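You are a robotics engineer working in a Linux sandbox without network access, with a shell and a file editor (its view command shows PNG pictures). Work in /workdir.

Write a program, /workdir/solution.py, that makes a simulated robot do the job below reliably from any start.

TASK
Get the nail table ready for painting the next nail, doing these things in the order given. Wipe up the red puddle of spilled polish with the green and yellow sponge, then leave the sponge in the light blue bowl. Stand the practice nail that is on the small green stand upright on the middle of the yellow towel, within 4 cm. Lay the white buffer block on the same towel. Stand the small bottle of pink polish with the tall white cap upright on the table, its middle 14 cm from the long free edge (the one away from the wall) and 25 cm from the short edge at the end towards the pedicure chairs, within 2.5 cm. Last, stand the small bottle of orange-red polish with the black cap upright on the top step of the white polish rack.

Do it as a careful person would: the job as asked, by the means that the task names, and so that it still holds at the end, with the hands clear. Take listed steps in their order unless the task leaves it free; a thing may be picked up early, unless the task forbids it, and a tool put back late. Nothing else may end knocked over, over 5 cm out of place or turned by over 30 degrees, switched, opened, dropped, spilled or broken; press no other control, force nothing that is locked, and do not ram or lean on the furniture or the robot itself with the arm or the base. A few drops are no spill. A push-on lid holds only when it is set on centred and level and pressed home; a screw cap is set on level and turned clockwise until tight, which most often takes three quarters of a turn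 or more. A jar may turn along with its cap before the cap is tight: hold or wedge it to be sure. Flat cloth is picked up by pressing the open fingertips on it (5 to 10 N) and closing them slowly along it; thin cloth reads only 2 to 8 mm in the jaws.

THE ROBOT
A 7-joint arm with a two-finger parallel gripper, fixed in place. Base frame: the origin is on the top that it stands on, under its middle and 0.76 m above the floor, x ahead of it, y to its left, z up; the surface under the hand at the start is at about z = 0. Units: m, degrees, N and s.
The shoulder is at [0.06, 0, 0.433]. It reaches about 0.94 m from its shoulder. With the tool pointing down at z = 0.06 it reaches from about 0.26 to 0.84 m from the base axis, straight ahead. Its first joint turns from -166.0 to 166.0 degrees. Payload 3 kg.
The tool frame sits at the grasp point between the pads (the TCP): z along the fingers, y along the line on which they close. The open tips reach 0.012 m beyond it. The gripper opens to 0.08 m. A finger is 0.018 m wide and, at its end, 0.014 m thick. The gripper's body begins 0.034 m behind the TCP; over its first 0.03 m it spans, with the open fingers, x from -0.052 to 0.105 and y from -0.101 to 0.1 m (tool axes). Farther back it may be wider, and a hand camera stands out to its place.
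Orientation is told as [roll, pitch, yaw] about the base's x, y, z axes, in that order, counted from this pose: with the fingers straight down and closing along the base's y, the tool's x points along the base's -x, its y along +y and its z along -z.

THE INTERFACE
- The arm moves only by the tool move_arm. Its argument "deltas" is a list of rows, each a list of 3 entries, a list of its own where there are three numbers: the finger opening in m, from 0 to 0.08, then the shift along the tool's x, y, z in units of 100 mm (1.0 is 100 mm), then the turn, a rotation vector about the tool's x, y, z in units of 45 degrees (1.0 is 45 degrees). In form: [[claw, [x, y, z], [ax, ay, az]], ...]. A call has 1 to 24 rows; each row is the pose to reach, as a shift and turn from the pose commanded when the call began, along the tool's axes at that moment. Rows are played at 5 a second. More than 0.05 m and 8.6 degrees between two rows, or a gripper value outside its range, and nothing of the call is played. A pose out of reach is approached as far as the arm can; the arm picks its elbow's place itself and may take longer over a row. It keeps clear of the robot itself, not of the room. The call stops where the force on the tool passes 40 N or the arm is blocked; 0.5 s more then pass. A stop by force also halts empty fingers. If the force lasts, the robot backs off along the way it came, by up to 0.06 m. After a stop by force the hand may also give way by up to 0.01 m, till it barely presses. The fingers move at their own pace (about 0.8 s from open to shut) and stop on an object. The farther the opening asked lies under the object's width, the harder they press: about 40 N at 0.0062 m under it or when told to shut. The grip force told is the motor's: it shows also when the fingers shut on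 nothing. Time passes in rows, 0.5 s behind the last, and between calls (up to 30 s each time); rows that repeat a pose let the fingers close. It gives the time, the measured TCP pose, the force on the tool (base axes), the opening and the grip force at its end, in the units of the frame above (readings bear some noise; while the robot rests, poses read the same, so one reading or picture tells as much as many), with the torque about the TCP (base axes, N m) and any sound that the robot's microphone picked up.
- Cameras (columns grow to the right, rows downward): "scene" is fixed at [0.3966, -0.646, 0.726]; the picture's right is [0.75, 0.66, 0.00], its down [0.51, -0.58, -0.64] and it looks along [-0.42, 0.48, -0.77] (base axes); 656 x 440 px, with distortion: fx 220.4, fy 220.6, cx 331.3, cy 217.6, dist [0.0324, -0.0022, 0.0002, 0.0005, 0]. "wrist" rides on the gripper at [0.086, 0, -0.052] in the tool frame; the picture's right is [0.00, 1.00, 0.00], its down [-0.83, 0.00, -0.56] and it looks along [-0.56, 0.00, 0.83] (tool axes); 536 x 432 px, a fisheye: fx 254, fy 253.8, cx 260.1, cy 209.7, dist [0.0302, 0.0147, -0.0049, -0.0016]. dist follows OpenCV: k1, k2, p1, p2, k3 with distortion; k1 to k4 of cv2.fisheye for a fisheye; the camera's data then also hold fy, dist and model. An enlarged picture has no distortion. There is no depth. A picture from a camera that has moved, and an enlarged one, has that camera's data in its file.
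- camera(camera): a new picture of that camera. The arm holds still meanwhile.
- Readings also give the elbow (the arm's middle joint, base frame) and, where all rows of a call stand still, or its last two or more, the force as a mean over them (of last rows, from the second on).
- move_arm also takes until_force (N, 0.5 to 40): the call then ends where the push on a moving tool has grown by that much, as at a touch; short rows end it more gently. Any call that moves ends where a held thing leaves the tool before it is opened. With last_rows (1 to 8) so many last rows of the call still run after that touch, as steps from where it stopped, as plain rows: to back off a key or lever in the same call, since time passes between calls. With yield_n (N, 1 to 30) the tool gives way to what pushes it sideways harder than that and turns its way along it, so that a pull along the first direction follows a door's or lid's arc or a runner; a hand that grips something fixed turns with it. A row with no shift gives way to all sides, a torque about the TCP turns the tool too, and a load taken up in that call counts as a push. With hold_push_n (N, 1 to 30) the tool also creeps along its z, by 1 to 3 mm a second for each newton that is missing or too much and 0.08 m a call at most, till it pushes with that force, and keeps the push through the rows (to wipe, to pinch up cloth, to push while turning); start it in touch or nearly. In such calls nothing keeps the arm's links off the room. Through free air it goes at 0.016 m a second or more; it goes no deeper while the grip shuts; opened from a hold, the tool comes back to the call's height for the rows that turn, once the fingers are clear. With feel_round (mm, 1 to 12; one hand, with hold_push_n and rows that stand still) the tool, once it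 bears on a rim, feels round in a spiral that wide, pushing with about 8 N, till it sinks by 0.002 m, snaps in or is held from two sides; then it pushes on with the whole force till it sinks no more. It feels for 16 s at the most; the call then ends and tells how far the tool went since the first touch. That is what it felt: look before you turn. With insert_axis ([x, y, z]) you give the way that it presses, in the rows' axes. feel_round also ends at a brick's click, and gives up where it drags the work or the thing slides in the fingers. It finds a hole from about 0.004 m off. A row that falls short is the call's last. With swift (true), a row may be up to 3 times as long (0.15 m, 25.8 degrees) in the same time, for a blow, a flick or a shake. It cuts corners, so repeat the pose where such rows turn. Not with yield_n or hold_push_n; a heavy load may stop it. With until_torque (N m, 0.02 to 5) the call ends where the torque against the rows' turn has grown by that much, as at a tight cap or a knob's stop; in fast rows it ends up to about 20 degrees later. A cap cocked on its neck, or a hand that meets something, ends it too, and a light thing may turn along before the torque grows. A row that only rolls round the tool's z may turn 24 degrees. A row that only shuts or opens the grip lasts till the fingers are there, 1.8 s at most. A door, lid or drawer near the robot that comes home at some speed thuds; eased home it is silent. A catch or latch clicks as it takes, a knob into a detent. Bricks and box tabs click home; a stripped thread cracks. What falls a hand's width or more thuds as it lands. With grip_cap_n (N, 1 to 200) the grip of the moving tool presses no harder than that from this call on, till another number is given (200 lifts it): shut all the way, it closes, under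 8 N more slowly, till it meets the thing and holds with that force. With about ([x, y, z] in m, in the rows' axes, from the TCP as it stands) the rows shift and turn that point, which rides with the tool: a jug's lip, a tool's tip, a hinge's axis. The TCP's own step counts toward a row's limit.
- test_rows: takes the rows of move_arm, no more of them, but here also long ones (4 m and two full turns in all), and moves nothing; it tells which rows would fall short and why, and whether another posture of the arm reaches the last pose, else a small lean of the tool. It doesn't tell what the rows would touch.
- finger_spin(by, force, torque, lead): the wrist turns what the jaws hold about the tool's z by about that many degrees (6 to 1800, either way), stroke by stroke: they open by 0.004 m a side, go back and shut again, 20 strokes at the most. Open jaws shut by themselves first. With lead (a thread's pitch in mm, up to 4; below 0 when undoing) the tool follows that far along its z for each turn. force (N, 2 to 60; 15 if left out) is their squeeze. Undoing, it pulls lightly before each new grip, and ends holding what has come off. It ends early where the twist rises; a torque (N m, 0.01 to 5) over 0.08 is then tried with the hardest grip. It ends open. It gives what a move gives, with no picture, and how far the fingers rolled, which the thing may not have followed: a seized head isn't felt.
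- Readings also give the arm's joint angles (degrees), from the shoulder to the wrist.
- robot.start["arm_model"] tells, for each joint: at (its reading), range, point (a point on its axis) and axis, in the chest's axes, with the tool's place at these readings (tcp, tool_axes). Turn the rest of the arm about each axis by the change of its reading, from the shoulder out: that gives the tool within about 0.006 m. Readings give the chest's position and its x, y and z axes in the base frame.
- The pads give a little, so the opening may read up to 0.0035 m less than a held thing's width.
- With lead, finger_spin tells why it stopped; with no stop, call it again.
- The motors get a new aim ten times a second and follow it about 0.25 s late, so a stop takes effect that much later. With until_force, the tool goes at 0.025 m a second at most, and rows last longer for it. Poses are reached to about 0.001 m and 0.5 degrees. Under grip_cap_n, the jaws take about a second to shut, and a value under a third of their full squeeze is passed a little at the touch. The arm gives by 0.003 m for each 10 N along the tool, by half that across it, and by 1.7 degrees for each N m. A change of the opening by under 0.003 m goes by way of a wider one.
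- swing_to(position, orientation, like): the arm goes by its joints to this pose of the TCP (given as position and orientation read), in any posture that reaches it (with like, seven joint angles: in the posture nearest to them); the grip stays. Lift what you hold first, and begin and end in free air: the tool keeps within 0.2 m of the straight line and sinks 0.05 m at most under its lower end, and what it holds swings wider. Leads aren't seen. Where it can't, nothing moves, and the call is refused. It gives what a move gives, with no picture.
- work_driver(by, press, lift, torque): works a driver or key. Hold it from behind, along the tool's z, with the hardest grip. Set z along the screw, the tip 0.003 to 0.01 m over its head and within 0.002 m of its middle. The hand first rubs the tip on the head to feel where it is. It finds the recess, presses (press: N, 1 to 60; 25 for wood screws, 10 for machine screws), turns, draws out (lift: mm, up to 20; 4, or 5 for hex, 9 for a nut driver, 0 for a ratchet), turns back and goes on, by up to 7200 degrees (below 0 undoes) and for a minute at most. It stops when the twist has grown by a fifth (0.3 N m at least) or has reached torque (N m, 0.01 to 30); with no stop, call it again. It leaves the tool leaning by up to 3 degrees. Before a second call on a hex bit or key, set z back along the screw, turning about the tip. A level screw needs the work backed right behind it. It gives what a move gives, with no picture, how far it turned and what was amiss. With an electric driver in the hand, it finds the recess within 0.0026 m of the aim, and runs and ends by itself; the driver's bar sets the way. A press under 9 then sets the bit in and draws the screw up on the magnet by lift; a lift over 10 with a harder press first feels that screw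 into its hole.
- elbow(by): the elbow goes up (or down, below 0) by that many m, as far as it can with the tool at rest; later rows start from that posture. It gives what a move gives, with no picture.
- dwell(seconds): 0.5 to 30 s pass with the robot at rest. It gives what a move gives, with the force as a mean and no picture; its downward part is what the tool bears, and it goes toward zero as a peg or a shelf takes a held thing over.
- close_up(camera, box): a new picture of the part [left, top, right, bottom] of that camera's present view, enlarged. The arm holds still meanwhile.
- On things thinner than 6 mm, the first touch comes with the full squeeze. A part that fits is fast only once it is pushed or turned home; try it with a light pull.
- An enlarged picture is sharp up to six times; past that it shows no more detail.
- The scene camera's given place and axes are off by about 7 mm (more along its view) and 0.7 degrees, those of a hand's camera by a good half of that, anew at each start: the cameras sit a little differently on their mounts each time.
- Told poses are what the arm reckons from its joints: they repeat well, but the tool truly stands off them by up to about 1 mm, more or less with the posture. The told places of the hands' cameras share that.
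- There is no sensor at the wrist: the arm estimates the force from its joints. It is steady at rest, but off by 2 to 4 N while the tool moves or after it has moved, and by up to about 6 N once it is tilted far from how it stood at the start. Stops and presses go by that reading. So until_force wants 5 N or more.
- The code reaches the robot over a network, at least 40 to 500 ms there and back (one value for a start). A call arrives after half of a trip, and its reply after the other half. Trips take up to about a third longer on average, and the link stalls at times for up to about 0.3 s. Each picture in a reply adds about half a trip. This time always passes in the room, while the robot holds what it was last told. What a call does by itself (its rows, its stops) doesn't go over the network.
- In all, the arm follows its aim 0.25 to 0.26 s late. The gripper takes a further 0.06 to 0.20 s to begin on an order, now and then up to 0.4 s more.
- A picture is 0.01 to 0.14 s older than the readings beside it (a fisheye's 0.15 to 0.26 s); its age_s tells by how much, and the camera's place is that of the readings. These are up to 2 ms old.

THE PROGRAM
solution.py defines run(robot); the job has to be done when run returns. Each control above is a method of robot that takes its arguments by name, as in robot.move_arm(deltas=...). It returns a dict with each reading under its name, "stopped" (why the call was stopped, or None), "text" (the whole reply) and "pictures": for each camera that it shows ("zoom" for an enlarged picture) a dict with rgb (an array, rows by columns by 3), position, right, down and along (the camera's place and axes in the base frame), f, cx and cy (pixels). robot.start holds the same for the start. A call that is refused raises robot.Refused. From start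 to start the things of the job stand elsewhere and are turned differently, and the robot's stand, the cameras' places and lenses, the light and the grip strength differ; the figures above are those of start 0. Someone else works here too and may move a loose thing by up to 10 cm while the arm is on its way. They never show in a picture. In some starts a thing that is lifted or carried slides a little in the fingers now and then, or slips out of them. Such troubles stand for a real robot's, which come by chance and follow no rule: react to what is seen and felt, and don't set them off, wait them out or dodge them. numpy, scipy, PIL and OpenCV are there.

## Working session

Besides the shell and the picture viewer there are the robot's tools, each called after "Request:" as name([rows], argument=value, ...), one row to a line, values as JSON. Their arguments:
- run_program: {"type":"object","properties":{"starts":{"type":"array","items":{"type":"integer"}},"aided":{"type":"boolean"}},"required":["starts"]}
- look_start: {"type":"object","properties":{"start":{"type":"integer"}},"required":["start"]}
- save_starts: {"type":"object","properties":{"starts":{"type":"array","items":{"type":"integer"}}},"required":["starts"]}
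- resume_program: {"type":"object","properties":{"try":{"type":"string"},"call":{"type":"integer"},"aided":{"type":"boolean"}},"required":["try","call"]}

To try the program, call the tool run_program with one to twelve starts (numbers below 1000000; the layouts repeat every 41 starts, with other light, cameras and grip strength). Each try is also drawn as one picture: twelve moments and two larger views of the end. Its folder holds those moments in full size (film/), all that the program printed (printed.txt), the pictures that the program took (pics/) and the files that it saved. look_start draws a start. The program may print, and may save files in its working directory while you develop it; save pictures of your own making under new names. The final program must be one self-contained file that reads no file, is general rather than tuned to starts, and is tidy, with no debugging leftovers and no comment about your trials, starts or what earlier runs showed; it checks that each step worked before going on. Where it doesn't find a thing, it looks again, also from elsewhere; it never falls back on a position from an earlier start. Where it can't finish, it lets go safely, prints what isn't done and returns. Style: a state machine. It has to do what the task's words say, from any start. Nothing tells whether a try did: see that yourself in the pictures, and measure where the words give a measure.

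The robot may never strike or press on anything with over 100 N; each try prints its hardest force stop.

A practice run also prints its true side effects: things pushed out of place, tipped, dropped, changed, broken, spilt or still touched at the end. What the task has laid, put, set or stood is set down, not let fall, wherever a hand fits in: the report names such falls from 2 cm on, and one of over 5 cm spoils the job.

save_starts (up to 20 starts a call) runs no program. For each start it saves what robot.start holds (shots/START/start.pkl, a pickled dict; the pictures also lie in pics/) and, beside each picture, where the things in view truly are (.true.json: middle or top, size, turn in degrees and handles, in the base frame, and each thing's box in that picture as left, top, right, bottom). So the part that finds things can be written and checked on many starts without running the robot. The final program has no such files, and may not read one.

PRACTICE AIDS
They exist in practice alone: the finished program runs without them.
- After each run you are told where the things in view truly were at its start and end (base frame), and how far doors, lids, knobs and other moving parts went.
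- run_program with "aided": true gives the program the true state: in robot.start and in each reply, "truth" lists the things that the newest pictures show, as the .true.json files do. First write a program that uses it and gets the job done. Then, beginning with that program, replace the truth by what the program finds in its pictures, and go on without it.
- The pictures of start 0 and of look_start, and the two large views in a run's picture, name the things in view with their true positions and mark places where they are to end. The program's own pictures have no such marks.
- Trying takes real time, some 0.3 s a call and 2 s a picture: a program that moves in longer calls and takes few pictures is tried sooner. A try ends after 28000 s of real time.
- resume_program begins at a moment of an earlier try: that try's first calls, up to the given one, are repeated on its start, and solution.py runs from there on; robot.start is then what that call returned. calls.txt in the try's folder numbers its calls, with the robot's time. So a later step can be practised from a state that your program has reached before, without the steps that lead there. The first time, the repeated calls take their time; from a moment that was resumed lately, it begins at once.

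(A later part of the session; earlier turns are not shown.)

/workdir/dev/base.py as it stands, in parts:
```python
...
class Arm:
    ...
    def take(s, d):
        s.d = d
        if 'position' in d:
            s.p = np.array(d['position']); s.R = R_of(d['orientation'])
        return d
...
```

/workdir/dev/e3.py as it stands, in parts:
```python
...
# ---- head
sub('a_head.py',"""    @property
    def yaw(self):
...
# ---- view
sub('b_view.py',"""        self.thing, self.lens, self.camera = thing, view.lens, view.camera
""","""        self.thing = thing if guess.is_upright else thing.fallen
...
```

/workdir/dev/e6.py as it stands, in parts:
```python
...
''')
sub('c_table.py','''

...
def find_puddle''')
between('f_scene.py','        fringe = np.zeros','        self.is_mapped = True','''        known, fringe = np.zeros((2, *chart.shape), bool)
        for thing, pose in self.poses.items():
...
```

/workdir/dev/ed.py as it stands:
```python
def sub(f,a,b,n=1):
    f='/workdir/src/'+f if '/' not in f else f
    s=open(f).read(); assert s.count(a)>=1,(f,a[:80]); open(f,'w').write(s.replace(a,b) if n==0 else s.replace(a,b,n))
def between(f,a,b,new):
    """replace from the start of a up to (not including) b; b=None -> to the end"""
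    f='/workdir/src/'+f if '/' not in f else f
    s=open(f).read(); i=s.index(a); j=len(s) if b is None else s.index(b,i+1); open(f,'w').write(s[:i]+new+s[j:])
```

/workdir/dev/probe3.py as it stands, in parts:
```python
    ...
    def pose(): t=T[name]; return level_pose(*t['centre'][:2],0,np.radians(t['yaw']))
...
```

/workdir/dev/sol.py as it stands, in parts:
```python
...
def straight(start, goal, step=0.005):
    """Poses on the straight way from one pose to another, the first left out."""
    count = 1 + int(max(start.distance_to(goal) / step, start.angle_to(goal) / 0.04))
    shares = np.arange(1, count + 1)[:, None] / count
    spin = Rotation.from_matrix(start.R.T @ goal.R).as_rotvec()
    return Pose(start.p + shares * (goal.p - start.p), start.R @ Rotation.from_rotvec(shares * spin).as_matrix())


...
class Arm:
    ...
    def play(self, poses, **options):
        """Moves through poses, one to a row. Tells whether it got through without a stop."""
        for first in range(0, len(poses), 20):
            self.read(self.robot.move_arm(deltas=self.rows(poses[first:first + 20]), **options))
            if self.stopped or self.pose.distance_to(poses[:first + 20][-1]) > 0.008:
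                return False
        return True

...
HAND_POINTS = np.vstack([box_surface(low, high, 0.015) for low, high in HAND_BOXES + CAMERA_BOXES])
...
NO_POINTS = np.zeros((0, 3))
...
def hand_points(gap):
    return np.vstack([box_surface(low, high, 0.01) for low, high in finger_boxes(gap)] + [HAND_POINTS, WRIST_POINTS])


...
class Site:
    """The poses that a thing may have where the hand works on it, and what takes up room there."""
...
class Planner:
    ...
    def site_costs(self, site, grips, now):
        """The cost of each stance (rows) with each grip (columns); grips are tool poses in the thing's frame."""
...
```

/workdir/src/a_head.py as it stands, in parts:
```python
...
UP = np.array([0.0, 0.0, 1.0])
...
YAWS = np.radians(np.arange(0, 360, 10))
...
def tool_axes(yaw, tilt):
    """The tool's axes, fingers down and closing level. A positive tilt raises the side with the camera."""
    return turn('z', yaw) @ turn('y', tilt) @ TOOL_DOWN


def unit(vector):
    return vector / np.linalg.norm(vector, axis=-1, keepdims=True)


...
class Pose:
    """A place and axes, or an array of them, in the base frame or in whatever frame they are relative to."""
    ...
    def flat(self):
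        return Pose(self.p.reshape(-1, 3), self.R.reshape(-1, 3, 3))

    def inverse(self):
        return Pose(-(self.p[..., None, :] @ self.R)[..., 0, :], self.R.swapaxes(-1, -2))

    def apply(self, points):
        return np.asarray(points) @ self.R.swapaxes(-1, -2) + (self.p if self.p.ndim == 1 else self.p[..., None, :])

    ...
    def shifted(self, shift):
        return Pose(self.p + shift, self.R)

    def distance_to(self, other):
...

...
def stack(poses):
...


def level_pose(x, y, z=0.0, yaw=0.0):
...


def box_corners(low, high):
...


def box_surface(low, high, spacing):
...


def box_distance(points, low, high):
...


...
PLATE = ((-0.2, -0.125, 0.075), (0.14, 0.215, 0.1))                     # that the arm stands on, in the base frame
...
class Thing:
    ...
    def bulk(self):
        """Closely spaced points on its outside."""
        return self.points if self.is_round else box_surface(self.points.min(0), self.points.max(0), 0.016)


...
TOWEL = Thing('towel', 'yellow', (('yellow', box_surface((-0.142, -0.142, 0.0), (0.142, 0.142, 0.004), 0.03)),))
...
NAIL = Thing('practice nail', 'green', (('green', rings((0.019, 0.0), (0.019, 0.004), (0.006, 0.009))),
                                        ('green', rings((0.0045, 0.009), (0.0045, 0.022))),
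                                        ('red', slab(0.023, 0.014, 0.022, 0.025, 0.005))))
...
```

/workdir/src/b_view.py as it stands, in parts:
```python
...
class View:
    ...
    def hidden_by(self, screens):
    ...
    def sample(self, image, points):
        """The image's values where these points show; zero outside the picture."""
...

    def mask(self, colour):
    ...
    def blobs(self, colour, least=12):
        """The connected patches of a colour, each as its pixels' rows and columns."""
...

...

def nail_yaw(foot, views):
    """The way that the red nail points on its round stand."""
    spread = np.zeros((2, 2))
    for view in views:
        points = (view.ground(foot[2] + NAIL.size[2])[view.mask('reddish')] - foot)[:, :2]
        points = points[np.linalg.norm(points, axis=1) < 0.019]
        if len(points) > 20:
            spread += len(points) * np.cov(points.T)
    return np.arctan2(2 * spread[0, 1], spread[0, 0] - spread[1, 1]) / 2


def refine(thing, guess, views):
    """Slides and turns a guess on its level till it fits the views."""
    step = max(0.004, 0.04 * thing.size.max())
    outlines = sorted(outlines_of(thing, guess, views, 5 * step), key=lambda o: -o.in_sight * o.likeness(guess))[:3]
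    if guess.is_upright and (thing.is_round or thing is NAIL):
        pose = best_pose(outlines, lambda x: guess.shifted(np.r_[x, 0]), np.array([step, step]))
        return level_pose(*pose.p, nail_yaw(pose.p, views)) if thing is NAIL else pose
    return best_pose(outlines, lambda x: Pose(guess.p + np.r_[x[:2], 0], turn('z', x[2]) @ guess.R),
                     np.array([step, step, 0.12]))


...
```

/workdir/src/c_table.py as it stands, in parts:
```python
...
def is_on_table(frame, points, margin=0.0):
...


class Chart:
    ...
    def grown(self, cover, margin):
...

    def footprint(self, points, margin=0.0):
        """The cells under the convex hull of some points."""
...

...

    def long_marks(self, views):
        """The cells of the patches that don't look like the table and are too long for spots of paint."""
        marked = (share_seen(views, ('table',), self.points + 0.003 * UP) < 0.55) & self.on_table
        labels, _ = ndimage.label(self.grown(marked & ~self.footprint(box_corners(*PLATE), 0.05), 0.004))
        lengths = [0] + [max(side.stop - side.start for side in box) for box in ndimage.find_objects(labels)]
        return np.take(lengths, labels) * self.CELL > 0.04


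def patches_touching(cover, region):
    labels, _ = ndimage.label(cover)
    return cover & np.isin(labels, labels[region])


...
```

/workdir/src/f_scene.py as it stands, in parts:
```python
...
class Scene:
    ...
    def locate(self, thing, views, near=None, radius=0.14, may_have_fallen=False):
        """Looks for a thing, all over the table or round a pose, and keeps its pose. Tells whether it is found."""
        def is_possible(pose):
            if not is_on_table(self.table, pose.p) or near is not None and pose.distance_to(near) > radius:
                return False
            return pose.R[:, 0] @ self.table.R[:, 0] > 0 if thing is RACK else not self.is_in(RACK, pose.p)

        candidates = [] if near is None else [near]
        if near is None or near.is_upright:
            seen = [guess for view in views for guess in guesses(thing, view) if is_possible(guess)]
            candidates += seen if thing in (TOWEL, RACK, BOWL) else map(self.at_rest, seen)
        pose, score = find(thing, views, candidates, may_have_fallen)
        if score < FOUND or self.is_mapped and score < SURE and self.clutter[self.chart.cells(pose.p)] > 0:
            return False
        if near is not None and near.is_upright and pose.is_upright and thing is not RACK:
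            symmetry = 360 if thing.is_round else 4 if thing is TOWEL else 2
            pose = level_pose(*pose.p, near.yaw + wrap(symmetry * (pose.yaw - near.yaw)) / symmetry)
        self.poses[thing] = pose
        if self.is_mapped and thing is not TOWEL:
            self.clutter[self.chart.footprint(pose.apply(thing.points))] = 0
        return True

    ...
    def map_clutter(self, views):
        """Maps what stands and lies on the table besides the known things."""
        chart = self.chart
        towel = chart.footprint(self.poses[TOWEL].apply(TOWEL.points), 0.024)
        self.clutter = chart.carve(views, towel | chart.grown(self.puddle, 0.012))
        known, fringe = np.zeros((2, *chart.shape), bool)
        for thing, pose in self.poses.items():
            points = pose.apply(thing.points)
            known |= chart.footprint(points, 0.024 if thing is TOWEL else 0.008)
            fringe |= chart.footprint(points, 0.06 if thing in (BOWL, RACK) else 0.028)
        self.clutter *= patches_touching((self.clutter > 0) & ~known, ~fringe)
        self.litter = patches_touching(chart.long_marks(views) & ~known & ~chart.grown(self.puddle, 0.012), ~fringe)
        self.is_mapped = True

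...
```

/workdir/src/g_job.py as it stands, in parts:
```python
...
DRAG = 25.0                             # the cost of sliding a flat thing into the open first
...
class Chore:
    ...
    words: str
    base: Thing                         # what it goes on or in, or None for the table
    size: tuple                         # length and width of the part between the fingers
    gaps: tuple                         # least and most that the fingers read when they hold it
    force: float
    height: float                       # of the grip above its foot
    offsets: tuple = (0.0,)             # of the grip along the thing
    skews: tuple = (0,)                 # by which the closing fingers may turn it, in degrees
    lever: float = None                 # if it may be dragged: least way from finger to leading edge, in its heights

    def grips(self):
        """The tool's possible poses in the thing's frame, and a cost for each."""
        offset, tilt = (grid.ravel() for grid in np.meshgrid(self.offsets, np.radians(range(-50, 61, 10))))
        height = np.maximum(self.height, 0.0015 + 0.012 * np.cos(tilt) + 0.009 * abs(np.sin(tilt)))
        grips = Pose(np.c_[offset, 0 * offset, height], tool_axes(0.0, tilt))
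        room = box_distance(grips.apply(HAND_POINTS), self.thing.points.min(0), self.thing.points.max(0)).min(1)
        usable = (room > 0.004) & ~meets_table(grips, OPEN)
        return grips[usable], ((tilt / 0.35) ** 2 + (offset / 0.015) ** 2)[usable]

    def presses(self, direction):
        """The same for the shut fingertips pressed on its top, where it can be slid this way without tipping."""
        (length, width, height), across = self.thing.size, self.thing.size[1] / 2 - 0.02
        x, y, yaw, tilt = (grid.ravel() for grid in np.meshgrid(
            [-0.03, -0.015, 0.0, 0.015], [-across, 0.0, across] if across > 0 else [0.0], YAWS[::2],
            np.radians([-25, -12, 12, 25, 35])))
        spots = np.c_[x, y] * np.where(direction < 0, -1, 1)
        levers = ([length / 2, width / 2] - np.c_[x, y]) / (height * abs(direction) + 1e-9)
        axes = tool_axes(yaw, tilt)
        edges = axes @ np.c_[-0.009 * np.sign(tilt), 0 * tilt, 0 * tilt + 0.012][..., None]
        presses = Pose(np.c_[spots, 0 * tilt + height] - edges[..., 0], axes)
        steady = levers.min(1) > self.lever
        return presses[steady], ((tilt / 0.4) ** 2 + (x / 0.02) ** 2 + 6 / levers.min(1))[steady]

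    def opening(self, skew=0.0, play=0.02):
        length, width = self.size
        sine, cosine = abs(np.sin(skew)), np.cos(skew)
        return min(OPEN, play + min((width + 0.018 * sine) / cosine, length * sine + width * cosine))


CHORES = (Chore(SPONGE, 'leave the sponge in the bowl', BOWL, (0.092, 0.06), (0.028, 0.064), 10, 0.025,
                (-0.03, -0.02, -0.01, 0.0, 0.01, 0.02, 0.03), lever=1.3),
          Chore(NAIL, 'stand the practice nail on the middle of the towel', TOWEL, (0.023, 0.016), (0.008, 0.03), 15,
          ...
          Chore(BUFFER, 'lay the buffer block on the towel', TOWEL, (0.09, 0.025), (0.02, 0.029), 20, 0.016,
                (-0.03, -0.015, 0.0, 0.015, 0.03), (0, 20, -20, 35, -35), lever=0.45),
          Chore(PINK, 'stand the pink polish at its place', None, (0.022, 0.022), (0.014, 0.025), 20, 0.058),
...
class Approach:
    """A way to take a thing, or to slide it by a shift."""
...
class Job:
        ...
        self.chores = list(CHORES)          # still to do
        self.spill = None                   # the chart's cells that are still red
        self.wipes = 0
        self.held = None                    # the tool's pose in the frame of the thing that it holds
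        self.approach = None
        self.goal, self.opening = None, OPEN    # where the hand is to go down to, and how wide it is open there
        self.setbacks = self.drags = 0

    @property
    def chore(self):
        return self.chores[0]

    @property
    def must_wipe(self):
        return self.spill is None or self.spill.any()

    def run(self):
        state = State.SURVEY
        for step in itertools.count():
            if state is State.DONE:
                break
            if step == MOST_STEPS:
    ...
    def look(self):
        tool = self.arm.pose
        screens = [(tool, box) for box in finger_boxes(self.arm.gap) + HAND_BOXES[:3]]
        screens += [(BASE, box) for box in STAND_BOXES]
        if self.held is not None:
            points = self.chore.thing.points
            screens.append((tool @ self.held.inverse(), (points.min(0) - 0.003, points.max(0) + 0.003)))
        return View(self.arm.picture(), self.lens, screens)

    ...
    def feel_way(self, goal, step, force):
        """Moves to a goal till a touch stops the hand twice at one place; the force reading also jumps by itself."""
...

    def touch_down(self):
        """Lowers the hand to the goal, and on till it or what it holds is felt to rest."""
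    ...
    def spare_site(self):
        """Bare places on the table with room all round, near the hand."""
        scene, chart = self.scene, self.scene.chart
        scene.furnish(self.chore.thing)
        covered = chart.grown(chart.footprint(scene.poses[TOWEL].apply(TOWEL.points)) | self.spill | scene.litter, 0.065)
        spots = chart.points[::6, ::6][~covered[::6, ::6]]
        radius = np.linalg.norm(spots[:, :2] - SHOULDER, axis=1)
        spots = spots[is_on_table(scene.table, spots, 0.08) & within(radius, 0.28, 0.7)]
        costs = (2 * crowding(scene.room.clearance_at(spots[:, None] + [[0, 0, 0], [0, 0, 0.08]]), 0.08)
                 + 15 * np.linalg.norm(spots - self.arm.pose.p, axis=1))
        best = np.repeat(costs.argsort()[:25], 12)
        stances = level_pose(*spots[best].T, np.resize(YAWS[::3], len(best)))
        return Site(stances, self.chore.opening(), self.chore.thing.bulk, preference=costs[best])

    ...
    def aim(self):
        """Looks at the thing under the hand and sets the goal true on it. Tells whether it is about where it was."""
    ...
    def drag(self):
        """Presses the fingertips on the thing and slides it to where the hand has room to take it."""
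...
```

```bash
cd /workdir; sed -n 300,600p src/g_job.py; cat dev/rec.py; cat dev/t12.py; cat dev/probe3.py
```

```text
        spots = chart.points[::6, ::6][~covered[::6, ::6]]
        radius = np.linalg.norm(spots[:, :2] - SHOULDER, axis=1)
        spots = spots[is_on_table(scene.table, spots, 0.08) & within(radius, 0.28, 0.7)]
        costs = (2 * crowding(scene.room.clearance_at(spots[:, None] + [[0, 0, 0], [0, 0, 0.08]]), 0.08)
                 + 15 * np.linalg.norm(spots - self.arm.pose.p, axis=1))
        best = np.repeat(costs.argsort()[:25], 12)
        stances = level_pose(*spots[best].T, np.resize(YAWS[::3], len(best)))
        return Site(stances, self.chore.opening(), self.chore.thing.bulk, preference=costs[best])

    def is_in_place(self, chore, slack=0.0):
        thing, pose = chore.thing, self.scene.poses[chore.thing]
        base = self.scene.table if chore.base is None else self.scene.poses[chore.base]
        x, y, z = base.local(pose.p)
        if not pose.is_upright:
            return False
        if thing is BUFFER:
            return abs(base.local(pose.apply(thing.points))[:, :2]).max() < 0.132 + slack
        if thing is PINK:
            return np.hypot(x - PINK_PLACE[0], y - PINK_PLACE[1]) < 0.012 + slack
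        if thing is CORAL:
            return abs(x) < 0.014 + slack and abs(y) < 0.145 and z > TOP_STEP / 2
        return np.hypot(x, y) < (0.025 if thing is SPONGE else 0.035) + slack

    # ---- how things are taken

    def plan_approach(self):
        """Chooses a grip that suits the place where the thing is and, if it can be, those where it goes."""
        thing = self.chore.thing
        self.scene.furnish(thing)
        grips, costs = self.chore.grips()
        sites = [self.place_site()] + ([self.wipe_site()] if self.must_wipe else [])
        onward = np.sum([self.planner.site_costs(site, grips, self.arm.pose).min(0) for site in sites], axis=0)
        if onward.min() >= BLOCKED:
            raise Trouble(f'the hand has no room where the {thing.name} goes')
        costs = costs + np.minimum(onward - onward.min(), REGRIP)
        for play, trim in ((0.02, 0.0), (0.011, 0.0), (0.011, 0.012), (0.011, 0.024), (0.011, 0.036)):
            self.scene.furnish(thing, trim)
            options = list(self.ways_to_grip(grips, costs, onward > onward.min() + REGRIP, play))
            if self.chore.lever and self.drags < 4 and min(option.cost for option in options) > DRAG:
                options += self.ways_to_drag(grips, costs)
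            best = min(options, key=lambda option: option.cost)
            if best.cost < BLOCKED:
                return best
        raise Trouble(f'the hand has no room to take the {thing.name}')

    def ways_to_grip(self, grips, grip_costs, must_regrip, play):
        thing = self.chore.thing
        pose = self.scene.poses[thing]
        if pose.is_upright:
            stances = pose @ level_pose(0, 0, 0, YAWS if thing.is_round else YAWS[::18])
        else:
            stances = pose.shifted(0.003 * UP) @ level_pose(0, 0, 0, YAWS[::18])
        for skew in np.radians(self.chore.skews):
            site = Site(stances, self.chore.opening(skew, play), thing.bulk, skew=skew)
            costs = self.planner.site_costs(site, grips, self.arm.pose) + grip_costs + 8 * min(abs(skew), 0.7)
            stance, grip = np.unravel_index(costs.argmin(), costs.shape)
            yield Approach(costs.min(), site.tools(grips)[stance, grip], site.gap, grips[grip], must_regrip[grip])

    def ways_to_drag(self, grips, grip_costs):
        """Straight slides over bare table to the places where the thing is easiest to take."""
        scene, thing, now = self.scene, self.chore.thing, self.arm.pose
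        pose = scene.poses[thing]
        shifts = np.vstack([turn('z', pose.yaw + YAWS) @ [way, 0, 0] for way in (0.035, 0.06, 0.09, 0.13, 0.18)])
        slides = [stack([pose.shifted(share * shift) for shift in shifts]) for share in np.linspace(0, 1, 13)]
        room = np.array([scene.room.clearance(slide, thing.bulk) for slide in slides])
        litter = np.array([scene.litter[scene.chart.cells(slide.apply(thing.bulk))].sum(1) for slide in slides])
        free = (room.min(0) >= min(room[0, 0], 0.008)) & (room[-1] >= 0.008) & (litter.max(0) <= litter[0])
        free &= [len(self.chore.presses(unit(shift @ pose.R)[:2])[0]) > 0 for shift in shifts]
        free &= is_on_table(scene.table, pose.p + shifts, 0.06)
        if pose.p[2] > 0 or not free.any():
            return
        shifts, ends = shifts[free], (slides[-1][free][:, None] @ level_pose(0, 0, 0, YAWS[::18])).flat()
        costs = self.planner.site_costs(Site(ends, self.chore.opening(), thing.bulk), grips, now) + grip_costs
        costs = costs.reshape(len(shifts), -1).min(1) + 30 * np.linalg.norm(shifts, axis=1) + DRAG
        for cost, shift in zip(np.sort(costs)[:6], shifts[costs.argsort()]):
            presses, efforts = self.chore.presses(unit(shift @ pose.R)[:2])
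            sweep = [share * shift @ pose.R - 0.005 * UP for share in (0, 0.25, 0.5, 0.75, 1)]
            efforts += self.planner.site_costs(Site(pose[None], 0.0, NO_POINTS, sweep), presses, now)[0]
            yield Approach(cost + efforts.min(), pose @ presses[efforts.argmin()], 0.0, shift=shift)

    def aim(self):
        """Looks at the thing under the hand and sets the goal true on it. Tells whether it is about where it was."""
        thing, view = self.chore.thing, self.look()
        before = self.scene.poses[thing]
        self.scene.notice_moves(view, but=thing)
        if not self.scene.locate(thing, [view], before):
            raise Trouble(f'the {thing.name} is not seen under the hand')
        after = self.scene.poses[thing]
        self.goal = after @ before.inverse() @ self.goal
        return np.linalg.norm(after.apply(thing.points) - before.apply(thing.points), axis=1).max() < 0.008

    # ---- the states

    def survey(self):
        """Finds the table, calibrates the camera, finds the things and maps the rest."""
        arm, views = self.arm, []
        azimuth, radius, _, twist, tilt = to_station(arm.pose)
        arm.move_to(from_station([azimuth, min(radius, 0.38), 0.38, twist, tilt]), 0.04)
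        for azimuth in (65, 5, -55):
            lookout = from_station([[np.radians(azimuth), 0.27, 0.42, 0.0, np.radians(22)]])
            arm.swing(lookout[0], self.linkage.solve(lookout)[0][0])
            views.append(self.look())
        self.lens.find_tint(views)
        self.lens.calibrate(views)
        self.settle(guess_table(views))
        for _ in range(2):
            views += self.look_all_round()
            self.lens.calibrate(views)
            self.settle(fit_table(views, self.scene.table))
            missing = [thing.name for thing in THINGS if not self.scene.locate(thing, views)]
            if not missing:
                break
        else:
            raise Trouble('not found: ' + ', '.join(missing))
        self.scene.slot = find_slot(views, self.scene.poses[RACK])
        self.spill = self.scene.puddle = find_puddle(views, self.scene.chart)
        self.scene.map_clutter(views)
        return State.REACH

    def settle(self, table):
        self.scene = Scene(table)
        self.planner = Planner(self.linkage, self.scene.room)

    def search(self):
        """Looks for the chore's thing: round where it was last, then all over the table."""
        thing = self.chore.thing
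        if self.look_for(thing, 0.25) or self.scene.locate(thing, self.look_all_round(), may_have_fallen=True):
            return State.REACH
        raise Trouble(f'the {thing.name} is not found')

    def reach(self):
        """Brings the hand down over the thing, and looks twice on the way whether it is still there."""
        for _ in range(4):
            self.approach = self.plan_approach()
            self.goal, self.opening = self.approach.goal, self.approach.opening
            self.travel(backed_off(self.goal, HOVER))
            if self.aim():
                self.arm.claw = self.opening
                self.arm.move_to(backed_off(self.goal, 0.042), 0.02)
                if self.aim():
                    return State.GRIP if self.approach.shift is None else State.DRAG
                self.back_off(0.04)
        raise Trouble(f'the {self.chore.thing.name} is seen at a new place each time')

    def drag(self):
        """Presses the fingertips on the thing and slides it to where the hand has room to take it."""
        arm, thing, shift = self.arm, self.chore.thing, self.approach.shift
        self.drags += 1
        self.touch_down()
        way = stack([arm.pose] * 4 + [straight(arm.pose, arm.pose.shifted(shift), max(0.007, np.hypot(*shift[:2]) / 15))])
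        arm.play(way, hold_push_n=6, until_force=20)
        self.scene.poses[thing] = self.scene.poses[thing].shifted((arm.pose.p - self.goal.p) * [1, 1, 0])
        self.back_off()
        arm.set_fingers(self.chore.opening())
        return State.REACH if self.scene.locate(thing, [self.look()], self.scene.poses[thing]) else State.SEARCH

    def grip(self):
        arm = self.arm
        self.feel_way(self.goal, 0.005, 7)
        if arm.pose.distance_to(self.goal) > 0.004:
            self.shun(self.goal, f'the hand did not get down ({arm.stopped})')
        arm.set_fingers(0.0, grip_cap_n=self.chore.force)
        if not self.is_holding():
            raise Trouble(f'the fingers read {arm.gap:.3f} m on the {self.chore.thing.name}')
        self.held = self.approach.hold
        self.back_off()
        self.check_hold()
        return State.PUT_ASIDE if self.approach.must_regrip else State.WIPE if self.must_wipe else State.CARRY

    def put_aside(self):
        """Sets the thing down where the hand can take it in any way."""
        self.bring_to(self.spare_site())
        self.touch_down()
        self.let_go()
        return State.REACH

    def wipe(self):
        """Rubs the sponge to and fro over what is red, in lanes."""
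        stance = self.bring_to(self.wipe_site())
        across = stance.local(self.scene.chart.points[self.spill])[:, 1]
        side = np.clip(np.ptp(across) / 2 - 0.018, 0.004, 0.02)
        self.touch_down()
        middle = self.arm.pose.shifted(-0.003 * UP)
        shifts = [(0.0, 0.0, 0.0)]
        for lane in (0.0, side, -side):
            shifts += [(along * STROKE / 2, lane, 0.0) for along in (1, 2, 1, 0, -1, -2, -1, 0) * 2]
        shifts = (np.array(shifts + [(0.0, 0.0, 0.0)]) + np.r_[0, across.min() + np.ptp(across) / 2, 0]) @ stance.R.T
        rubbed = self.arm.play(stack([middle.shifted(shift) for shift in shifts]))
        self.check_hold()
        if not rubbed:
            self.shun(self.goal, f'the wiping was stopped ({self.arm.stopped})')
        self.wipes += 1
        self.back_off()
        return State.CHECK_WIPE

    def check_wipe(self):
        chart, puddle = self.scene.chart, self.scene.puddle
        views = []
        while len(views) < 3:
            views.append(self.look_at(chart.points[puddle].mean(0), views, 0.24))
            if np.any([view.sample(view.valid, chart.points[puddle]) for view in views], 0).mean() > 0.98:
                break
        red = (share_seen(views, ('reddish',), chart.points) > 0.5) & chart.grown(puddle, 0.008)
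        is_clean = red.sum() < 0.04 * puddle.sum()
        if not is_clean and self.wipes < 4:
            self.spill = red
            return State.WIPE
        if red.sum() > 0.15 * puddle.sum():
            raise Trouble('the puddle does not come off')
        self.spill = np.zeros_like(red)
        return State.CARRY

    def carry(self):
        """Brings the thing over its place and looks whether what it goes on is still there."""
        base = self.chore.base
        for _ in range(3):
            self.bring_to(self.place_site())
            if base is None or self.is_unmoved(base):
                return State.SET_DOWN
            if not self.look_for(base, 0.14, 0.35):
                raise Trouble(f'the {base.name} is not found')
        raise Trouble(f'the {base.name} is seen at a new place each time')

    def is_unmoved(self, thing):
        """Looks at a thing that is partly in sight."""
        pose, views = self.scene.poses[thing], [self.look()]
        seen = refine(thing, pose, views)
        before, after = agreement(thing, pose, views), agreement(thing, seen, views)
        return after > 0.5 and (after - before < 0.08 or seen.distance_to(pose) < 0.008)

    def set_down(self):
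        self.touch_down()
        self.let_go()
        return State.CHECK_PLACE

    def check_place(self):
        thing = self.chore.thing
        is_seen = self.scene.locate(thing, [self.look()], self.scene.poses[thing], 0.05)
        if not (is_seen and self.is_in_place(self.chore) or self.look_for(thing, 0.1) and self.is_in_place(self.chore)):
            raise Trouble(f'the {thing.name} is not at its place')
        self.chores.pop(0)
        self.setbacks = self.drags = 0
        return State.REACH if self.chores else State.REVIEW

    def review(self):
        """Looks at all that was set down. From a thing that has left its place on, the chores are done anew."""
        for index, chore in reversed(list(enumerate(CHORES[:-1]))):
            if not (self.look_for(chore.thing, 0.14) and self.is_in_place(chore, 0.005)):
                self.chores = list(CHORES[index:])
        return State.SEARCH if self.chores else State.WITHDRAW

    def recover(self):
        """Gets the hand clear, and goes on with the thing in it or looks for the thing."""
        if self.spill is None:
            return State.SURVEY
        if self.held is not None and not self.is_holding():
            self.scene.poses[self.chore.thing] = self.scene.at_rest(self.arm.pose @ self.held.inverse())
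            self.held = None
        if self.held is None:
            self.arm.set_fingers(max(self.opening, self.arm.gap))
        self.back_off(np.clip(0.16 - self.arm.pose.p[2], 0.01, HOVER))
        if self.held is None:
            return State.SEARCH if self.chores else State.REVIEW
        if self.approach.must_regrip or self.setbacks % 3 == 0:
            return State.PUT_ASIDE
        return State.WIPE if self.must_wipe else State.CARRY

    def give_up(self):
        """Sets a held thing down: on bare table if the hand gets there, else where it is."""
        if self.held is not None and self.is_holding():
            try:
                self.put_aside()
            except (Trouble, self.robot.Refused):
                self.arm.move_to(self.arm.pose.shifted((0.015 - self.arm.pose.p[2]) * UP), 0.005, until_force=5)
                self.let_go()
        self.held = None
        return State.WITHDRAW

    def withdraw(self):
        if self.scene is not None:
            azimuth, _, _, twist, _ = to_station(self.arm.pose)
            self.travel(from_station([azimuth, 0.38, 0.32, np.clip(twist, -3.0, 1.4), 0.0]))
        return State.DONE


def run(robot):
    Job(robot).run()


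# ======== practice wrapper ========
import pickle, traceback, resource
np.set_printoptions(precision=4, suppress=True, linewidth=220)
TRUE = {'sponge': 'sponge', 'bowl': 'soak bowl', 'practice nail': 'practice nail on the green stand', 'buffer block': 'white buffer block', 'pink polish': 'pink polish', 'orange-red polish': 'coral polish', 'towel': 'yellow hand towel', 'polish rack': 'top step of the polish rack'}
_log = None; _truth = {}
def log(*a): print(*a, file=_log, flush=True)
def fmt(t): s = to_station(t); return f'p={t.p.round(3)} az={np.degrees(s[0]):.0f} r={s[1]:.2f} tw={np.degrees(s[3]):.0f} tilt={np.degrees(s[4]):.0f}'
class Rec:
    def __init__(s, robot, f):
        s.r = robot; s.f = f; s.start = robot.start; s.Refused = robot.Refused; s.n = 0; s.shut = False; s.h = None; s.p = None; s.put('start', {}, robot.start)
    def put(s, name, kw, d):
        if s.f: pickle.dump((name, kw, d), s.f); s.f.flush()
        if 'deltas' in kw: s.shut = kw['deltas'][-1][0] == 0; s.h = s.h if s.shut else None
        if isinstance(d, dict): s.p = d.get('position', s.p)
        for t in d.get('truth', []) if isinstance(d, dict) else []:
            o = _truth.get(t['name']); c = lambda t: np.array(t.get('centre') or t.get('top'))
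            if o and 'pictures' in d and np.linalg.norm(c(o) - c(t)) > 0.006 and 'cap' not in t['name'] and 'swab' not in t['name'] and not (s.shut and c(t)[2] > 0 and np.linalg.norm(c(t) - d.get('position', s.p)) < 0.06): log('      truth:', t['name'], c(o), '->', c(t), 'tilt', t.get('tilt'))
            _truth[t['name']] = t
            if s.shut and 'orientation' in d and t['name'] in TRUE.values() and t['name'] not in ('soak bowl', 'yellow hand towel') and np.linalg.norm(c(t) - d['position']) < 0.06:
                tool = Pose(np.array(d['position']), Rotation.from_euler('xyz', d['orientation'], degrees=True).as_matrix() @ TOOL_DOWN)
                h = np.r_[1000 * tool.local(c(t)), t.get('tilt') or 0]
                if s.h is None or abs(h - s.h).max() > 2.5: log('      inhand', h.round(0)); s.h = h
    def __getattr__(s, name):
        def call(**kw):
            s.n += 1
            if s.n > 520: log('CALL CAP'); raise SystemExit
            try: d = getattr(s.r, name)(**kw)
            except s.Refused as e:
                s.put(name, kw, str(e)); log(f'   {s.n} {name} REFUSED', e); raise
            if 'position' in d:
                o = {k: v for k, v in kw.items() if k not in ('deltas', 'position', 'orientation', 'like')}
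                log(f"   {s.n} {name[:5]} {len(kw.get('deltas', []))} t={d['time_s']:.0f} p={np.array(d['position'])} F={np.round(d['ft_force'], 1)} gap={d['finger_gap']:.4f} q={np.round(d['joint angles']).astype(int)} {o or ''} {d['stopped'] or ''}")
            else: log(f'   {s.n} {name}')
            s.put(name, kw, d)
            return d
        return call
def _wrap(cls, name, after):
    f = getattr(cls, name)
    def g(self, *a, **k):
        r = f(self, *a, **k); after(self, r, *a, **k); return r
    setattr(cls, name, g)
_find = find
def find(thing, views, *a, **k):
    pose, sc = _find(thing, views, *a, **k); t = _truth.get(TRUE[thing.name])
    err = '' if t is None or pose is None else (1000 * (pose.p[:2] - (t.get('centre') or t['top'])[:2])).round(1)
    log(f'  find {thing.name} n={len(views)} score={sc:.2f}', None if pose is None else f'{pose.p.round(3)} yaw={np.degrees(pose.yaw):.0f} up={pose.R[2,2]:.2f}', 'err', err, '' if t is None or pose is None or 'yaw' not in t else f"tyaw={t['yaw']:.0f}")
    return pose, sc
for _s in State:
    if _s is not State.DONE:
        def _mk(f, n):
            def g(self):
                log(f'{n} [{self.chores[0].thing.name if self.chores else ""}] cpu={time.process_time():.0f}')
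                try: return f(self)
                except Exception as e: log('!!!', repr(e)); raise
            return g
        setattr(Job, _s.name.lower(), _mk(getattr(Job, _s.name.lower()), _s.name))
_wrap(Job, 'plan_approach', lambda s, r: log('  plan', fmt(r.goal), f'cost={r.cost:.0f}', 'hold', r.hold and r.hold.p, 'open', round(r.opening, 3), 'REGRIP' * int(r.must_regrip), '' if r.shift is None else f'DRAG {r.shift}', 'clear', s.scene.room.clearance(r.goal[None], hand_points(r.opening))))
_wrap(Job, 'choose', lambda s, r, site, *a: log('  chosen', fmt(r[0] @ r[1]), 'clear', s.scene.room.clearance((r[0] @ r[1])[None], hand_points(site.gap))))
_wrap(Planner, 'path', lambda s, r, a, q, b, pts, ld: r and log(f'  path n={len(r)} top={max(x[0].p[2] for x in r):.2f} cost={s.way_cost(np.vstack([q] + [x[1] for x in r]), pts, ld):.1f}'))
_wrap(Lens, 'calibrate', lambda s, r, v: log('  cal', (s.error * 1000).round(1)))
def run(robot, record=True):
    global _log
    _log = open('log.txt' if record else '/workdir/dev/replay.txt', 'w')
    job = Job(Rec(robot, open('rec.pkl', 'wb') if record else None))
    try: job.run()
    except (Exception, SystemExit): log(traceback.format_exc()); print('CRASH')
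    log('END cpu', time.process_time(), 'mem', resource.getrusage(0).ru_maxrss >> 10)
    return job
"""plans all 41 layouts from the truth, with the clutter of a surveyed one"""
from t7 import *
import replay as R, json, glob; R.__dict__['_log']=open('/dev/null','w')
def truth(s):
    T={}
    for f in glob.glob(f'shots/{s}/pics/*.true.json'):
        d=json.load(open(f))
        for t in d if isinstance(d,list) else d['things']: T[t['name']]=t
    return T
def tf(T): t=T['nail table']; return level_pose(*t['top'][:2],0,np.radians(t['yaw']))
if not os.path.exists('dev/ref.pkl'):
    j=surveyed('runs/013_start9'); k=surveyed('runs/013_start14'); sc=j.scene; A=tf(truth(9)).inverse()
    cl=np.minimum(sc.clutter,ndimage.grey_dilation(k.scene.clutter,5))
    pickle.dump((cl,sc.litter&ndimage.binary_dilation(k.scene.litter,iterations=3),sc.puddle,sc.slot,[(x.p,x.R) for x in (A@sc.table,A@sc.poses[RACK],A@sc.poses[TOWEL],A@sc.poses[PINK],A@sc.poses[CORAL])],records('runs/013_start9')[:1]),open('dev/ref.pkl','wb'))
cl,lit,pud,slot,rel,recs=pickle.load(open('dev/ref.pkl','rb'))
def make(s):
    T=truth(s); F=tf(T); job=Job(Fake(recs,None)); P=[F@Pose(*x) for x in rel]; job.settle(P[0]); sc=job.scene
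    sc.clutter=cl.copy(); sc.is_mapped=True; sc.litter=lit; sc.slot=slot; job.spill=sc.puddle=pud
    sc.poses={RACK:P[1],TOWEL:P[2],PINK:P[3],CORAL:P[4]}
    for th in (SPONGE,BOWL,NAIL,BUFFER):
        t=T[TRUE[th.name]]
        if 'yaw' in t: y=np.radians(t['yaw'])
        else: c=np.array(t['corners'])[:,:2]; e=max([c[1]-c[0],c[2]-c[1]],key=np.linalg.norm); y=np.arctan2(e[1],e[0])
        sc.poses[th]=level_pose(*t['centre'][:2],0,y); sc.clutter[sc.chart.footprint(sc.poses[th].apply(th.points),.012)]=0
    job.arm.pose=from_station([0,.5,.27,0,0]); job.arm.joints=job.linkage.solve(job.arm.pose[None])[0][0]; job.arm.gap=.06
    def swing(p,q): job.arm.pose,job.arm.joints=p,q; return True
    job.arm.swing=swing; job.check_hold=lambda:None
    return job
def plan(job,verbose):
    sc=job.scene; out=[]
    while job.chores:
        th=job.chore.thing; o=th.name[:2]; odd=False
        try:
            for k in range(4):
                job.arm.gap=.05; a=job.plan_approach(); c=sc.room.clearance(a.goal[None],hand_points(a.opening))[0]
                o+=f' {f2(a.goal)} op={a.opening:.3f} c={c:.3f} ${a.cost:.0f}'; odd|=c<.006
                job.travel(backed_off(a.goal,HOVER))
                if a.shift is not None:
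                    o+=f' DRAG{a.shift[:2].round(2)}'; odd=True; sc.poses[th]=sc.poses[th].shifted(a.shift); job.drags+=1; continue
                job.held=a.hold; job.arm.gap=job.chore.size[1]
                if not a.must_regrip: break
                odd=True; sc.poses[th]=job.bring_to(job.spare_site()); job.held=None; o+=f' ASIDE{sc.poses[th].p[:2].round(2)}'
            if job.must_wipe:
                job.bring_to(job.wipe_site()); job.look=lambda:None; job.look_at(sc.chart.points[sc.puddle].mean(0),[],.24)
            sc.poses[th]=job.bring_to(job.place_site())
        except Trouble as e: o+=' !!! '+str(e); odd=True
        if odd or verbose: out.append(o)
        job.chores.pop(0); job.spill=job.spill*False; job.held=None; job.drags=0
    return out
if __name__=='__main__':
    for s in map(int,sys.argv[1:]):
        t0=time.time(); o=plan(make(s),False); o and print(s,f'{time.time()-t0:.0f}s',' | '.join(o),flush=True)


def run(robot):
    np.set_printoptions(precision=3,suppress=True)
    arm=Arm(robot); link=Linkage(robot.start); T={t['name']:t for t in robot.start['truth']}
    def see():
        for t in robot.camera(camera='wrist')['truth']: T[t['name']]=t
    def swing(p):
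        a,b=to_station(arm.pose),to_station(p); a[2]=b[2]=.25
        for s in list(np.linspace(a,b,3))+[to_station(p)]:
            t=from_station(s[None]); arm.swing(t[0],link.solve(t)[0][0])
    azimuth, radius, _, twist, tilt = to_station(arm.pose)
    arm.move_to(from_station([azimuth, .38, 0.38, twist, tilt]), 0.04); see()
    arm.set_fingers(0.)
    name='white buffer block'; sign=1
    def pose(): t=T[name]; return level_pose(*t['centre'][:2],0,np.radians(t['yaw']))
    swing(from_station(np.r_[to_station(pose())[:2],.2,0,0])); see()
    for push,tilt,off,skew in ((4,35,.009,20),(4,-35,.009,0),(0,35,.026,20),(0,-35,.02,0),(0,35,.02,0),(0,-35,.026,-20),(4,35,.009,0),(4,-25,.009,20)):
        P=pose(); yaw=P.yaw+np.pi/2
        if abs(wrap(yaw-to_station(P)[0]-.7))>np.pi/2: yaw+=np.pi
        d=np.array([np.cos(yaw),np.sin(yaw),0])
        R=tool_axes(yaw+np.radians(skew),np.radians(tilt)); lean=-R[:,2]*[1,1,0]
        if d@lean<0: d=-d
        low=np.array([.009*np.sign(R[2,0])*-1,0,.012]); tip=R@low
        G=Pose(P.p+[0,0,.025]-off*d-tip,R)
        swing(backed_off(G,.05)); see(); 
        if pose().distance_to(P)>.005: print('moved by someone'); continue
        arm.move_to(G.shifted(.012*UP),.01); arm.move_to(G.shifted(-.012*UP),.003,until_force=5); z0=arm.pose.p.copy(); st=bool(arm.stopped)
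        way=stack([arm.pose]*4+[straight(arm.pose,arm.pose.shifted(.06*d),.007)])
        r=robot.move_arm(deltas=arm.rows(way),until_force=12,**({'hold_push_n':push} if push else {})); arm.read(r)
        print(push,tilt,off,skew,st,'sunk',z0-G.p,'tool',arm.pose.p-z0,'F',r['ft_force'],(r['stopped'] or '')[:70])
        arm.move_to(backed_off(arm.pose,.05),.02); see()
        print('    thing',pose().p-P.p,'dyaw',np.degrees(wrap(pose().yaw-P.yaw)).round(),T[name].get('tilt'),T[name]['centre'])
```

```bash
cd /workdir/dev; cat > e8.py <<'EOF'
from ed import *
between('c_table.py','    def long_marks(self, views):','def patches_touching','''    def long_marks(self, views, screens):
        """The cells of the patches that don't look like the table and are too long for spots of paint."""
        votes, points = np.zeros(self.shape), self.points + 0.003 * UP
        for view in views:
            votes += view.sample((view.mask('table') - 0.55) * (view.valid & ~view.hidden_by(screens)), points)
        marked = (votes < 0) & self.on_table & ~self.footprint(box_corners(*PLATE), 0.05)
        labels, _ = ndimage.label(self.grown(marked, 0.004))
        lengths = [0] + [max(side.stop - side.start for side in box) for box in ndimage.find_objects(labels)]
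        return np.take(lengths, labels) * self.CELL > 0.04


''')
sub('f_scene.py','''        self.litter = patches_touching(chart.long_marks(views) & ~known & ~chart.grown(self.puddle, 0.012), ~fringe)
''','''        marks = chart.long_marks(views, [(pose, thing.box) for thing, pose in self.poses.items()])
        self.litter = patches_touching(marks & ~known & ~chart.grown(self.puddle, 0.012), ~fringe)
''')
sub('a_head.py','''    @property
    def size(self):''','''    @property
    def box(self):
        return self.points.min(0), self.points.max(0)

    @property
    def size(self):''')
sub('a_head.py','box_surface(self.points.min(0), self.points.max(0), 0.016)','box_surface(*self.box, 0.016)')
sub('g_job.py','box_distance(grips.apply(HAND_POINTS), self.thing.points.min(0), self.thing.points.max(0))','box_distance(grips.apply(HAND_POINTS), *self.thing.box)')
sub('g_job.py','''            points = self.chore.thing.points
            screens.append((tool @ self.held.inverse(), (points.min(0) - 0.003, points.max(0) + 0.003)))
''','''            low, high = self.chore.thing.box
            screens.append((tool @ self.held.inverse(), (low - 0.003, high + 0.003)))
''')
between('b_view.py','def nail_yaw(foot, views):','def refine','''def nail_yaw(foot, views, otherwise):
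    """The way that the red nail points on its round stand."""
    spread = np.zeros((2, 2))
    for view in views:
        ground = (view.ground(foot[2] + NAIL.size[2]) - foot)[..., :2]
        for points in (ground[patch] for patch in view.blobs('reddish', 20)):
            if np.linalg.norm(points.mean(0)) < 0.008 and np.linalg.norm(points, axis=1).max() < 0.024:
                spread += len(points) * np.cov(points.T)
    return np.arctan2(2 * spread[0, 1], spread[0, 0] - spread[1, 1]) / 2 if spread.any() else otherwise


''')
sub('b_view.py','nail_yaw(pose.p, views))','nail_yaw(pose.p, views, guess.yaw))')
sub('f_scene.py','''            symmetry = 360 if thing.is_round else 4 if thing is TOWEL else 2
''','''            keeps_yaw = thing.is_round or thing is NAIL and len(views) == 1 and pose.distance_to(near) < 0.005
            symmetry = 360 if keeps_yaw else 4 if thing is TOWEL else 2
''')
sub('g_job.py','''    lever: float = None                 # if it may be dragged: least way from finger to leading edge, in its heights
''','''    may_slide: bool = False
''')
sub('g_job.py','lever=1.3','may_slide=True'); sub('g_job.py','lever=0.45','may_slide=True')
sub('g_job.py','if self.chore.lever and','if self.chore.may_slide and')
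between('g_job.py','    def presses(self, direction):','    def opening(','''    def pushes(self, direction):
        """The same for the shut fingertips that slide it this way: behind it, or on its top where it won't tip."""
        half, height = self.thing.size[:2] / 2, self.thing.size[2]
        back = (half / (abs(direction) + 1e-9)).min()
        spots = [(*-(back + play) * direction, height - 0.012, 8 + 200 * back) for play in (0.008, 0.014)]
        across = max(half[1] - 0.02, 0.0)
        for x, y in itertools.product((-0.03, -0.015, 0.0, 0.015), {-across, 0.0, across}):
            lever = ((half - [x, y]) / (height * abs(direction) + 1e-9)).min()
            if lever > 1.3:
                spots.append((*np.where(direction < 0, -1, 1) * [x, y], height, (x / 0.02) ** 2 + 6 / lever))
        index, yaw, tilt = (grid.ravel() for grid in np.meshgrid(range(len(spots)), YAWS[::2],
                                                                 np.radians([-35, -25, -12, 12, 25, 35])))
        spots, axes = np.array(spots)[index], tool_axes(yaw, tilt)
        lowest_edges = axes @ np.c_[-0.009 * np.sign(tilt), 0 * tilt, 0 * tilt + 0.012][..., None]
        pushes = Pose(spots[:, :3] - lowest_edges[..., 0], axes)
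        usable = spots[:, 2] == height
        usable[~usable] = box_distance(pushes[~usable].apply(hand_points(0.0)), *self.thing.box).min(1) > 0.001
        return pushes[usable], ((tilt / 0.4) ** 2 + spots[:, 3])[usable]

''')
between('g_job.py','        free = (room.min(0) >= min(room[0, 0]','    def aim(self)','''        free = (room.min(0) >= min(room[0, 0], 0.008)) & (room[-1] >= 0.008)
        free &= is_on_table(scene.table, pose.p + shifts, 0.06)
        if pose.p[2] > 0 or not free.any():
            return
        shifts, ends = shifts[free], (slides[-1][free][:, None] @ level_pose(0, 0, 0, YAWS[::18])).flat()
        costs = self.planner.site_costs(Site(ends, self.chore.opening(), thing.bulk), grips, now) + grip_costs
        costs = costs.reshape(len(shifts), -1).min(1) + 30 * np.linalg.norm(shifts, axis=1) + DRAG
        costs += 60 * (litter.max(0) > litter[0])[free]
        for cost, shift in zip(np.sort(costs)[:8], shifts[costs.argsort()]):
            pushes, efforts = self.chore.pushes(unit(shift @ pose.R)[:2])
            if len(pushes):
                sweep = [share * shift @ pose.R - 0.004 * UP for share in (0, 0.25, 0.5, 0.75, 1)]
                efforts += self.planner.site_costs(Site(pose[None], 0.0, NO_POINTS, sweep), pushes, now)[0]
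                yield Approach(cost + efforts.min(), pose @ pushes[efforts.argmin()], 0.0, shift=shift)

''')
between('g_job.py','    def drag(self):','        self.scene.poses[thing] = self.scene.poses[thing].shifted((arm','''    def drag(self):
        """Sets the fingertips on or behind the thing and slides it to where the hand has room to take it."""
        arm, thing, shift = self.arm, self.chore.thing, self.approach.shift
        self.drags += 1
        is_on_top = self.goal.p[2] > thing.size[2] + 0.006
        if is_on_top:
            self.touch_down()
        else:
            self.feel_way(self.goal, 0.005, 7)
        way = straight(arm.pose, arm.pose.shifted(shift), max(0.007, np.linalg.norm(shift) / 15))
        arm.play(stack([arm.pose] * 4 + [way]), until_force=20, **({'hold_push_n': 6} if is_on_top else {}))
''')
sub('g_job.py','''        covered = chart.grown(chart.footprint(scene.poses[TOWEL].apply(TOWEL.points)) | self.spill | scene.litter, 0.065)
''','''        towel = chart.footprint(scene.poses[TOWEL].apply(TOWEL.points))
        covered = chart.grown(towel | self.spill | scene.litter, 0.065)
''')
EOF
python e8.py; cd ..; dev/build.sh dbg; rm dev/ref.pkl; time python dev/t12.py 16 22 26 10 32 25
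```

```text
16 8s bu !!! the hand has no room to take the buffer block
22 8s sp r=0.22 tw=-5 ti=25 op=0.000 c=0.033 $36 DRAG[-0.01 -0.06] r=0.29 tw=-90 ti=20 op=0.080 c=0.026 $3
26 6s bu r=0.27 tw=-115 ti=-20 op=0.045 c=0.004 $12
25 8s sp r=0.18 tw=3 ti=35 op=0.000 c=0.026 $39 DRAG[-0.1  -0.09] r=0.27 tw=78 ti=10 op=0.080 c=0.020 $4
real	0m55.101s
user	0m53.691s
sys	0m2.259s
```

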